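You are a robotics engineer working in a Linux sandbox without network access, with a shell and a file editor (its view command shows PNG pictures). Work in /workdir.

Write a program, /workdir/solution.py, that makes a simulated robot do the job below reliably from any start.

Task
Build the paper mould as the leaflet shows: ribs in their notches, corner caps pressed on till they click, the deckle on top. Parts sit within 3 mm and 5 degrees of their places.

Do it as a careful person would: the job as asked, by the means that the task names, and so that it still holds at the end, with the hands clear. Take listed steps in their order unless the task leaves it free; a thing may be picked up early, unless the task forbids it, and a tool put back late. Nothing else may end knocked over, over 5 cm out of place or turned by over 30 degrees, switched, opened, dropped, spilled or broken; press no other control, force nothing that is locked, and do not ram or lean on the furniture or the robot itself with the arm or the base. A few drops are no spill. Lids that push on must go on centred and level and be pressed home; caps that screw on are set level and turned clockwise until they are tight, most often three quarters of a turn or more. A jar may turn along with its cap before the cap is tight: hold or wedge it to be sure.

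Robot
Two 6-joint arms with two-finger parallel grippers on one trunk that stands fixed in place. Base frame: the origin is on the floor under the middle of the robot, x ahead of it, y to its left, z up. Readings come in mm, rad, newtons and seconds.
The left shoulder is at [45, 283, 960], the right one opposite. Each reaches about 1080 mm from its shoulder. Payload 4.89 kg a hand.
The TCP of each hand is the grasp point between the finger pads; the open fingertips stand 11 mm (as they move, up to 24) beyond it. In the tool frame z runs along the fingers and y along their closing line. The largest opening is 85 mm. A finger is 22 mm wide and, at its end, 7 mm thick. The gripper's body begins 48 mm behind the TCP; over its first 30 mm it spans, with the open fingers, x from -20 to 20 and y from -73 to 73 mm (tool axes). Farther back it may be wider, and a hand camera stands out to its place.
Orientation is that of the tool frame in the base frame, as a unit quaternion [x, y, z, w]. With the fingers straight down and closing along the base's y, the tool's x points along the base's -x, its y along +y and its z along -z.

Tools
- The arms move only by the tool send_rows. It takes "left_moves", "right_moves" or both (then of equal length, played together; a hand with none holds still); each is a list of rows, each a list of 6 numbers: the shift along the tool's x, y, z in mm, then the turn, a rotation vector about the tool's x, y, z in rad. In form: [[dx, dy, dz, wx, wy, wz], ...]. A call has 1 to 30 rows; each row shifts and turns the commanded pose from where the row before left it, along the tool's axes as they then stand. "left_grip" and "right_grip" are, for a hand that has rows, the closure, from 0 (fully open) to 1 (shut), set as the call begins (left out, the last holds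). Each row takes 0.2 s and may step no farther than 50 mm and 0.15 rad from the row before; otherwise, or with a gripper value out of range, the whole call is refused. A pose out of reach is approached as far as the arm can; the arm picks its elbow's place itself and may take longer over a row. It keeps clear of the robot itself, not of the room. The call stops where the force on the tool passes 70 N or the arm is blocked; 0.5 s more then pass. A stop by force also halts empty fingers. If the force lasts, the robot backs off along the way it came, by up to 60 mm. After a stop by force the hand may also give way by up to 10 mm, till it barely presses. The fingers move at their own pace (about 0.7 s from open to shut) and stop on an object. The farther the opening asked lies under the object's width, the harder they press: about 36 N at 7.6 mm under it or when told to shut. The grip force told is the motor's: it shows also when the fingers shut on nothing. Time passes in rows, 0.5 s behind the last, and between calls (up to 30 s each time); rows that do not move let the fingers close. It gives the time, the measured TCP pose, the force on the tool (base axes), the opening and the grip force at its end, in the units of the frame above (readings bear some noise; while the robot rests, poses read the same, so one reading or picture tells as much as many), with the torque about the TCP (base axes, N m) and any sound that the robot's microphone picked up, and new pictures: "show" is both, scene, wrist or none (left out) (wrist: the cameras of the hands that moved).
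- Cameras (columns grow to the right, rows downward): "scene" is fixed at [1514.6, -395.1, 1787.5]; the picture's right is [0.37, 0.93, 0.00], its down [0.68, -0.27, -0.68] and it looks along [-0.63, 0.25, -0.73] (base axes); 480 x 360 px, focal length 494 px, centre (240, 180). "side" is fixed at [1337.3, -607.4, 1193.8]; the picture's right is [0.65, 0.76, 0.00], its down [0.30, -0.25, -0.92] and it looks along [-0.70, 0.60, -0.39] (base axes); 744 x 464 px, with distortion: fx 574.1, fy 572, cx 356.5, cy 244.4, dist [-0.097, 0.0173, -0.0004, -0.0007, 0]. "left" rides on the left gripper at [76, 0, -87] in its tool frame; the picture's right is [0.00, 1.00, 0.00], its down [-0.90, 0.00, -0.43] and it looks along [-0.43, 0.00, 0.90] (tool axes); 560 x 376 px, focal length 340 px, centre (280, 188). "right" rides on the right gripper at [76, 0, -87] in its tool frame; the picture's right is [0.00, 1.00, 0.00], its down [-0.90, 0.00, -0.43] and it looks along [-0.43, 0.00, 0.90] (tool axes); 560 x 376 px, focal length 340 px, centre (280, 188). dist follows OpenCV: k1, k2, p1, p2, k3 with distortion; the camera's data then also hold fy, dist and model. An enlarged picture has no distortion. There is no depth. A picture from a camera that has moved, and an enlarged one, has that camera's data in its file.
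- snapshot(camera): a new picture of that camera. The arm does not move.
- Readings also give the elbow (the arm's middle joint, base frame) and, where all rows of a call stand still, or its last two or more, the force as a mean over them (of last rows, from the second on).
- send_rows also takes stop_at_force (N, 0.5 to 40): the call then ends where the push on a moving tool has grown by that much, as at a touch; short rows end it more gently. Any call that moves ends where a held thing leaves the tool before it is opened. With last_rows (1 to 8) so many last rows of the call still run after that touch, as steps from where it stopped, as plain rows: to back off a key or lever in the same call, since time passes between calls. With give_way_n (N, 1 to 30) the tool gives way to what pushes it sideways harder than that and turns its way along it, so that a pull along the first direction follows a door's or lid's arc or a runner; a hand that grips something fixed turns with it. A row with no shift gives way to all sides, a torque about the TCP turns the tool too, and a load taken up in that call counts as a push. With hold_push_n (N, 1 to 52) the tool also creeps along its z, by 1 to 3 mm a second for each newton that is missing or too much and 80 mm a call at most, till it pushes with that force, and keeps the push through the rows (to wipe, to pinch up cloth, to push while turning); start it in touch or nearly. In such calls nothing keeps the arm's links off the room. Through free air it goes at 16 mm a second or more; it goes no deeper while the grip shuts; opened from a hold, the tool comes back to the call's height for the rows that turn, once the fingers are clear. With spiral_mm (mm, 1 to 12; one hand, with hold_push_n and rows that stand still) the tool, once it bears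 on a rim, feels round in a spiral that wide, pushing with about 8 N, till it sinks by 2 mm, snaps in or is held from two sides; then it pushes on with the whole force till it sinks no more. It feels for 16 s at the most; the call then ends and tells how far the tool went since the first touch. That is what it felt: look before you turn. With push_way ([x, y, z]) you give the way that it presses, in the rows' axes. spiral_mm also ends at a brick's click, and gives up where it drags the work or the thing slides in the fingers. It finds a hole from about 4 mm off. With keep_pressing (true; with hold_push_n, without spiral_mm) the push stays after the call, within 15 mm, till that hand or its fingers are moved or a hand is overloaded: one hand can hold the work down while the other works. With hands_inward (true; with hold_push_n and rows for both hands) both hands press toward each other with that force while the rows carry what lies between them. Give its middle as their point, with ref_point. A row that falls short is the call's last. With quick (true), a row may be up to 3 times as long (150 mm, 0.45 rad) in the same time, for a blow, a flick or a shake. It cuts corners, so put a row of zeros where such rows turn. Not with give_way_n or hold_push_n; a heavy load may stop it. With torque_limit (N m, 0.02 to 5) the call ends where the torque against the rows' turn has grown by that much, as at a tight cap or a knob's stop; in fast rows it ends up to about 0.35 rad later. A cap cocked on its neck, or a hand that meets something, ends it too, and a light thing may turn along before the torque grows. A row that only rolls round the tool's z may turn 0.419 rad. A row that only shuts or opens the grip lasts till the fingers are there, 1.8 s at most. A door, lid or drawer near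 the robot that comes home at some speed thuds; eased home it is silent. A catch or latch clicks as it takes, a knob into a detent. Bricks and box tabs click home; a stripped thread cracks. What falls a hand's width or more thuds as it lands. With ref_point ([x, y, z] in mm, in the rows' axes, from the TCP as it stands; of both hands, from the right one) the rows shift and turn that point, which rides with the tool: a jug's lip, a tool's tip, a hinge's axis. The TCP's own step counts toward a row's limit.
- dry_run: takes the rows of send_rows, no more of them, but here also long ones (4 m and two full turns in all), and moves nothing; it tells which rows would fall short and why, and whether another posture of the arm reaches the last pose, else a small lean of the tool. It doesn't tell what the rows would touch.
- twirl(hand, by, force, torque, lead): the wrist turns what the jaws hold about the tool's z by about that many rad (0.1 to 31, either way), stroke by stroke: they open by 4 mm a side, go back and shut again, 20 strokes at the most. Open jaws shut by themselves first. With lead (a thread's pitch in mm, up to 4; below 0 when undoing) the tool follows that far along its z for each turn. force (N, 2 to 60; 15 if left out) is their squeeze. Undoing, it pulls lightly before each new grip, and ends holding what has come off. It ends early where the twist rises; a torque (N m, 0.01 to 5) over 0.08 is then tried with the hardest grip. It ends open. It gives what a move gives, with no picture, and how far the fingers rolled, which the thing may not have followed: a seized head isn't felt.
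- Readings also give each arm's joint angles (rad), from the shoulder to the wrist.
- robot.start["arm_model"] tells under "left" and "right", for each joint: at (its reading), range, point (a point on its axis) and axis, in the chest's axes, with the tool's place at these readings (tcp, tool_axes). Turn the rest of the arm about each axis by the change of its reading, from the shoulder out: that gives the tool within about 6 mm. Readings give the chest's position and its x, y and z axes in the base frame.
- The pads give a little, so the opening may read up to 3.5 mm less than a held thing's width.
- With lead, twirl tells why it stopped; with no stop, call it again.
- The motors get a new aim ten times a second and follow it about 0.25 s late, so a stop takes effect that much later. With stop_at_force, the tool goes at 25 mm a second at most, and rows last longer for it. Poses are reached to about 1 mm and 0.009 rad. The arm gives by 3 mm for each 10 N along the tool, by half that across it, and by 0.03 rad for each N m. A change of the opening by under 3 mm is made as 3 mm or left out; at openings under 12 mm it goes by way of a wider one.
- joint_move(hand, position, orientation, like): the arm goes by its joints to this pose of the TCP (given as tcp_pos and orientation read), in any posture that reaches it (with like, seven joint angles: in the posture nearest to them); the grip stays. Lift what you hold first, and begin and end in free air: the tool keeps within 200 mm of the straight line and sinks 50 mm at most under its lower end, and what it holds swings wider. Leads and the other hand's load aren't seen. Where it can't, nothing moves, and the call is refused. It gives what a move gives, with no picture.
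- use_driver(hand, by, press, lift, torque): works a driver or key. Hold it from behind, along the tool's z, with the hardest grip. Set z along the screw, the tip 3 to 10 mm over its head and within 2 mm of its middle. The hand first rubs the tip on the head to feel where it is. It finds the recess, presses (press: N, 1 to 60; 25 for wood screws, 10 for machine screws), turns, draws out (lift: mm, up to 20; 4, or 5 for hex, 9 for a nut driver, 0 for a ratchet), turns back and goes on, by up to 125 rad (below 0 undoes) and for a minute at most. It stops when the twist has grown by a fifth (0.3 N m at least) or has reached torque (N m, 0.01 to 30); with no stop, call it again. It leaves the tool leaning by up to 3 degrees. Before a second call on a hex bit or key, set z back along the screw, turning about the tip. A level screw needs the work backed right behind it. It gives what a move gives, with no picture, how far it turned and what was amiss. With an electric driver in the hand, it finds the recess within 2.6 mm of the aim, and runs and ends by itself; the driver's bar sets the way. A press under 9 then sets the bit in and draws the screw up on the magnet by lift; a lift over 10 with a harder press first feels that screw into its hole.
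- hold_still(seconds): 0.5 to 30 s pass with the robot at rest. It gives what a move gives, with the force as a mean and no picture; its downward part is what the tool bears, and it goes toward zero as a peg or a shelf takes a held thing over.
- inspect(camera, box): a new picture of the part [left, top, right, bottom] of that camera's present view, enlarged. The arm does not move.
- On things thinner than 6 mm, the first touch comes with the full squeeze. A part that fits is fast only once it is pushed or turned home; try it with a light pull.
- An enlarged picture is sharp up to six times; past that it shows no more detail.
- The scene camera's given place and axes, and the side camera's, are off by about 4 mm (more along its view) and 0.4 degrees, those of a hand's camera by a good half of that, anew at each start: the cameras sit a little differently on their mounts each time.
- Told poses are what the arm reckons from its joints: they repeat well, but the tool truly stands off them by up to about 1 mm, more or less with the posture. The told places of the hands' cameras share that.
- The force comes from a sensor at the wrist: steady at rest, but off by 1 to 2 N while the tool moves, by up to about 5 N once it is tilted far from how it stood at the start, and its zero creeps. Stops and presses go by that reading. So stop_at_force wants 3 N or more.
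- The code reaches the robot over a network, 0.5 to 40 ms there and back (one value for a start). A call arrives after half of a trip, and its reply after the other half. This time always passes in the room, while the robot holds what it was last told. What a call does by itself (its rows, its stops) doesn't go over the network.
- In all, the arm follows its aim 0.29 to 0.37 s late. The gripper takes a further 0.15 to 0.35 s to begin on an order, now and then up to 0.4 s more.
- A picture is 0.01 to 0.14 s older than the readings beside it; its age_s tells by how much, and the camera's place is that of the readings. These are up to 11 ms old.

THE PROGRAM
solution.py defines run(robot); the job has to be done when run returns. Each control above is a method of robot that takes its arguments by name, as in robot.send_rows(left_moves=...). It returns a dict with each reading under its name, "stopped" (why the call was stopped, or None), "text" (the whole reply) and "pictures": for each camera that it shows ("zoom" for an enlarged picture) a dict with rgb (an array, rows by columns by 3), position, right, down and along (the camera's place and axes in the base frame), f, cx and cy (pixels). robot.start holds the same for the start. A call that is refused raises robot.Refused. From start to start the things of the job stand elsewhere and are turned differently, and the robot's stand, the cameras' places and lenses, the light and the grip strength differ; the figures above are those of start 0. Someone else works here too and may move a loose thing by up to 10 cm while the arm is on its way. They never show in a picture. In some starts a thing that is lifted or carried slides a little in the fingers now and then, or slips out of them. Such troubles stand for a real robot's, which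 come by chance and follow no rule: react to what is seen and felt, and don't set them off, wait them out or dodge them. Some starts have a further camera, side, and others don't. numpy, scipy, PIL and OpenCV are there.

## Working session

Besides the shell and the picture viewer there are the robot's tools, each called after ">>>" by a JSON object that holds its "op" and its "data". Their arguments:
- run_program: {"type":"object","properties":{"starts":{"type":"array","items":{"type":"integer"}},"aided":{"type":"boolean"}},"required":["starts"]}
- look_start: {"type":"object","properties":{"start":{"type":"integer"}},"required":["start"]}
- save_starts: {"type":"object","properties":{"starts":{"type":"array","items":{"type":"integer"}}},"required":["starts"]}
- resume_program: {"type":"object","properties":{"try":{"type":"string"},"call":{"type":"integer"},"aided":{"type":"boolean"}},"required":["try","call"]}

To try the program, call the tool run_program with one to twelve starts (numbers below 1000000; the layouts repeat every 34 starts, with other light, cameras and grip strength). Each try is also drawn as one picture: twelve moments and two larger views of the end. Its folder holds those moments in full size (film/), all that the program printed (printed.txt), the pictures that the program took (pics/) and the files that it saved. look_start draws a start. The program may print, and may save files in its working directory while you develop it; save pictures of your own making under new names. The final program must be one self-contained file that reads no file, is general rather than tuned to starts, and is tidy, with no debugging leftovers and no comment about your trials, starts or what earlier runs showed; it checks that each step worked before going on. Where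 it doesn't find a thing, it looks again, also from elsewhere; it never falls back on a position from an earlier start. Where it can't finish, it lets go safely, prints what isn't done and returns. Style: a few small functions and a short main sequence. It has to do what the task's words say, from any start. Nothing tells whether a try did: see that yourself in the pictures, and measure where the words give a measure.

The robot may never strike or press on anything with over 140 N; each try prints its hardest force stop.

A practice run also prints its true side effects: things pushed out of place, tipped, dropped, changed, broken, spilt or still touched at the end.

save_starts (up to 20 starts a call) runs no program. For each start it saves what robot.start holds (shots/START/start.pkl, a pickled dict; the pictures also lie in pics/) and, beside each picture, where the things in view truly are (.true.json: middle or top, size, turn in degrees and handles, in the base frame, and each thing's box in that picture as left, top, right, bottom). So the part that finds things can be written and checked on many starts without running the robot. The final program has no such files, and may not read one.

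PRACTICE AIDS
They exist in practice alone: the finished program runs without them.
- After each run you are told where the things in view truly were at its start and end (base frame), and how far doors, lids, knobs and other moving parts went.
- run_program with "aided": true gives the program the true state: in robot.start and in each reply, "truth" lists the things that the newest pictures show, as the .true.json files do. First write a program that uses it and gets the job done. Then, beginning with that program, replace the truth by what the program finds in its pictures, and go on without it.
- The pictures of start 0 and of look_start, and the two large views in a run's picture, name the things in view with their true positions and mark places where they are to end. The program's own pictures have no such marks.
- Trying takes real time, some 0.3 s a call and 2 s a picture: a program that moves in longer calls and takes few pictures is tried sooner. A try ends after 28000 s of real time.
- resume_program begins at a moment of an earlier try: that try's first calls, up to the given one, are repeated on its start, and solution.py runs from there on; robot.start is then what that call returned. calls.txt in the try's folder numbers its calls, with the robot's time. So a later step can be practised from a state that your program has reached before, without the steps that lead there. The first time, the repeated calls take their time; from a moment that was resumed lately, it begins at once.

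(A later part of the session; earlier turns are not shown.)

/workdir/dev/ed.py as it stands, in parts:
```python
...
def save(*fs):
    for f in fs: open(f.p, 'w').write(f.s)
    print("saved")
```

View /workdir/tmp/end_caps.png

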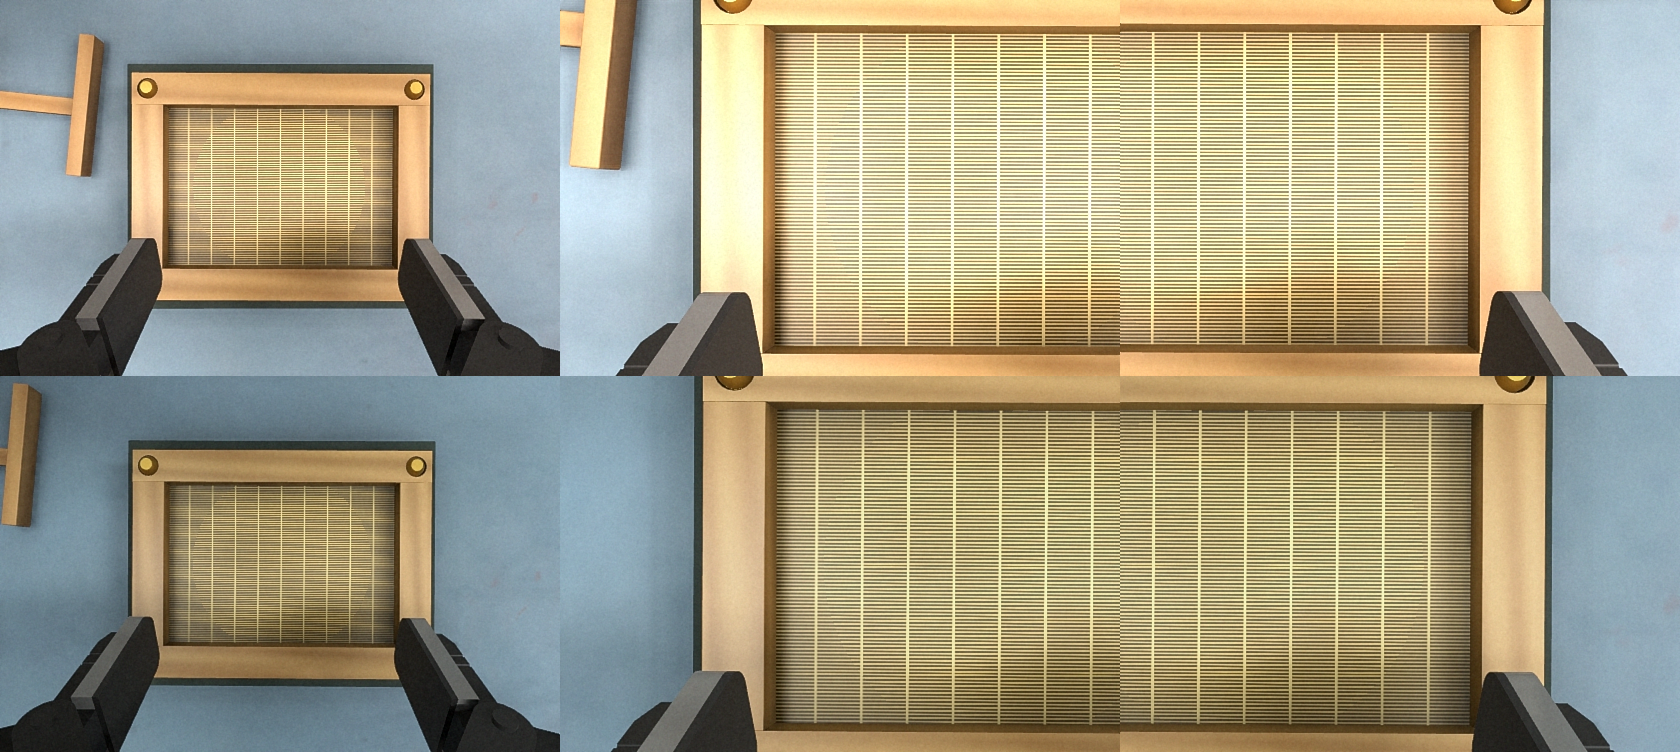

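```bash
cd /workdir; python3 - <<'EOF'
from PIL import Image
import glob,os
W=Image.new('RGB',(420*4,282*4))
for r,s in enumerate((236,245)):
    fs=sorted([f for f in glob.glob(f'runs/046_start{s}/pics/*.png') if 'zoom' not in f],key=lambda f:int(os.path.basename(f).split('_')[0]))[-9:-2]
    print(fs)
    for i,f in enumerate(fs): W.paste(Image.open(f).convert('RGB').resize((420,282)),(420*(i%4),282*(2*r+i//4)))
    im=Image.open(sorted(glob.glob(f'runs/046_start{s}/film/*'))[-1]).convert('RGB'); w,h=im.size; print(w,h)
    W.paste(im.crop((int(.2*w),int(.45*h),int(.6*w),int(.78*h))).resize((420,282),Image.LANCZOS),(420*3,282*(2*r+1)))
W.save('tmp/end_caps2.png')
EOF
```

```text
['runs/046_start236/pics/538_left.png', 'runs/046_start236/pics/542_left.png', 'runs/046_start236/pics/556_left.png', 'runs/046_start236/pics/559_left.png', 'runs/046_start236/pics/561_left.png', 'runs/046_start236/pics/569_left.png', 'runs/046_start236/pics/571_left.png']
640 400
['runs/046_start245/pics/486_left.png', 'runs/046_start245/pics/488_left.png', 'runs/046_start245/pics/492_left.png', 'runs/046_start245/pics/507_left.png', 'runs/046_start245/pics/510_left.png', 'runs/046_start245/pics/512_left.png', 'runs/046_start245/pics/519_left.png']
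640 400
```

View /workdir/tmp/end_caps2.png

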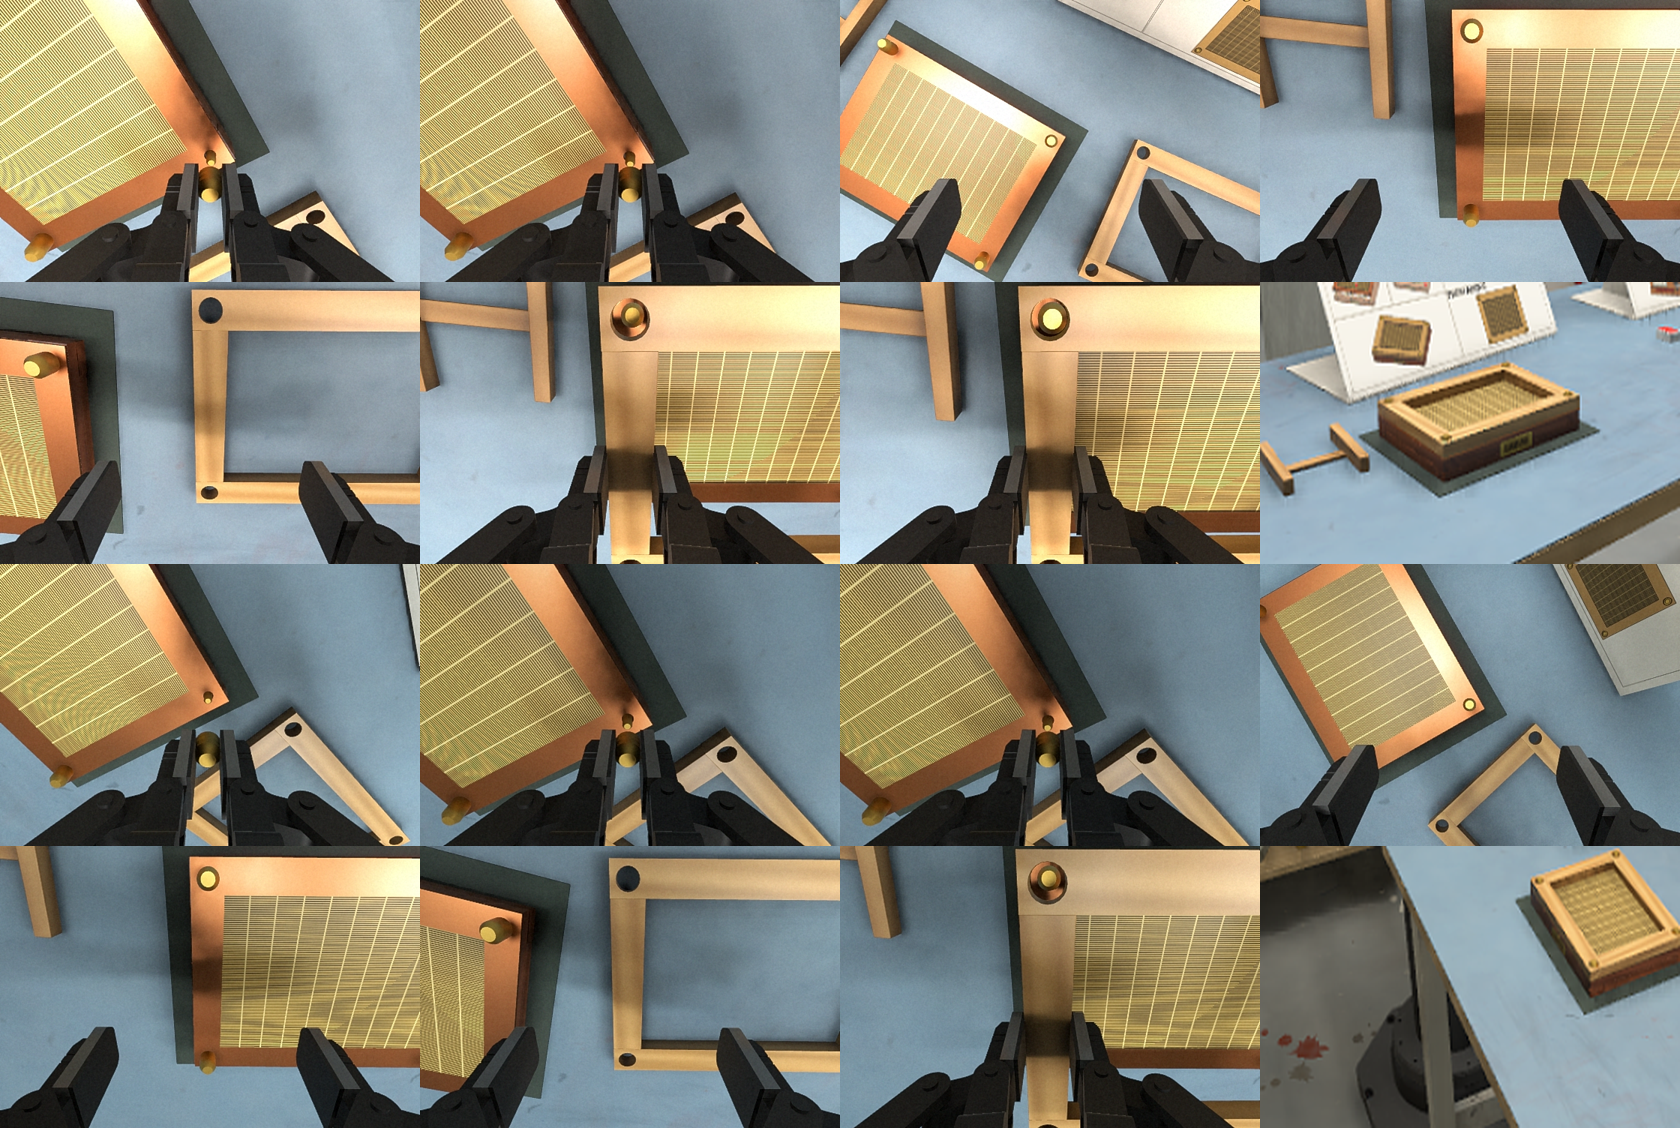

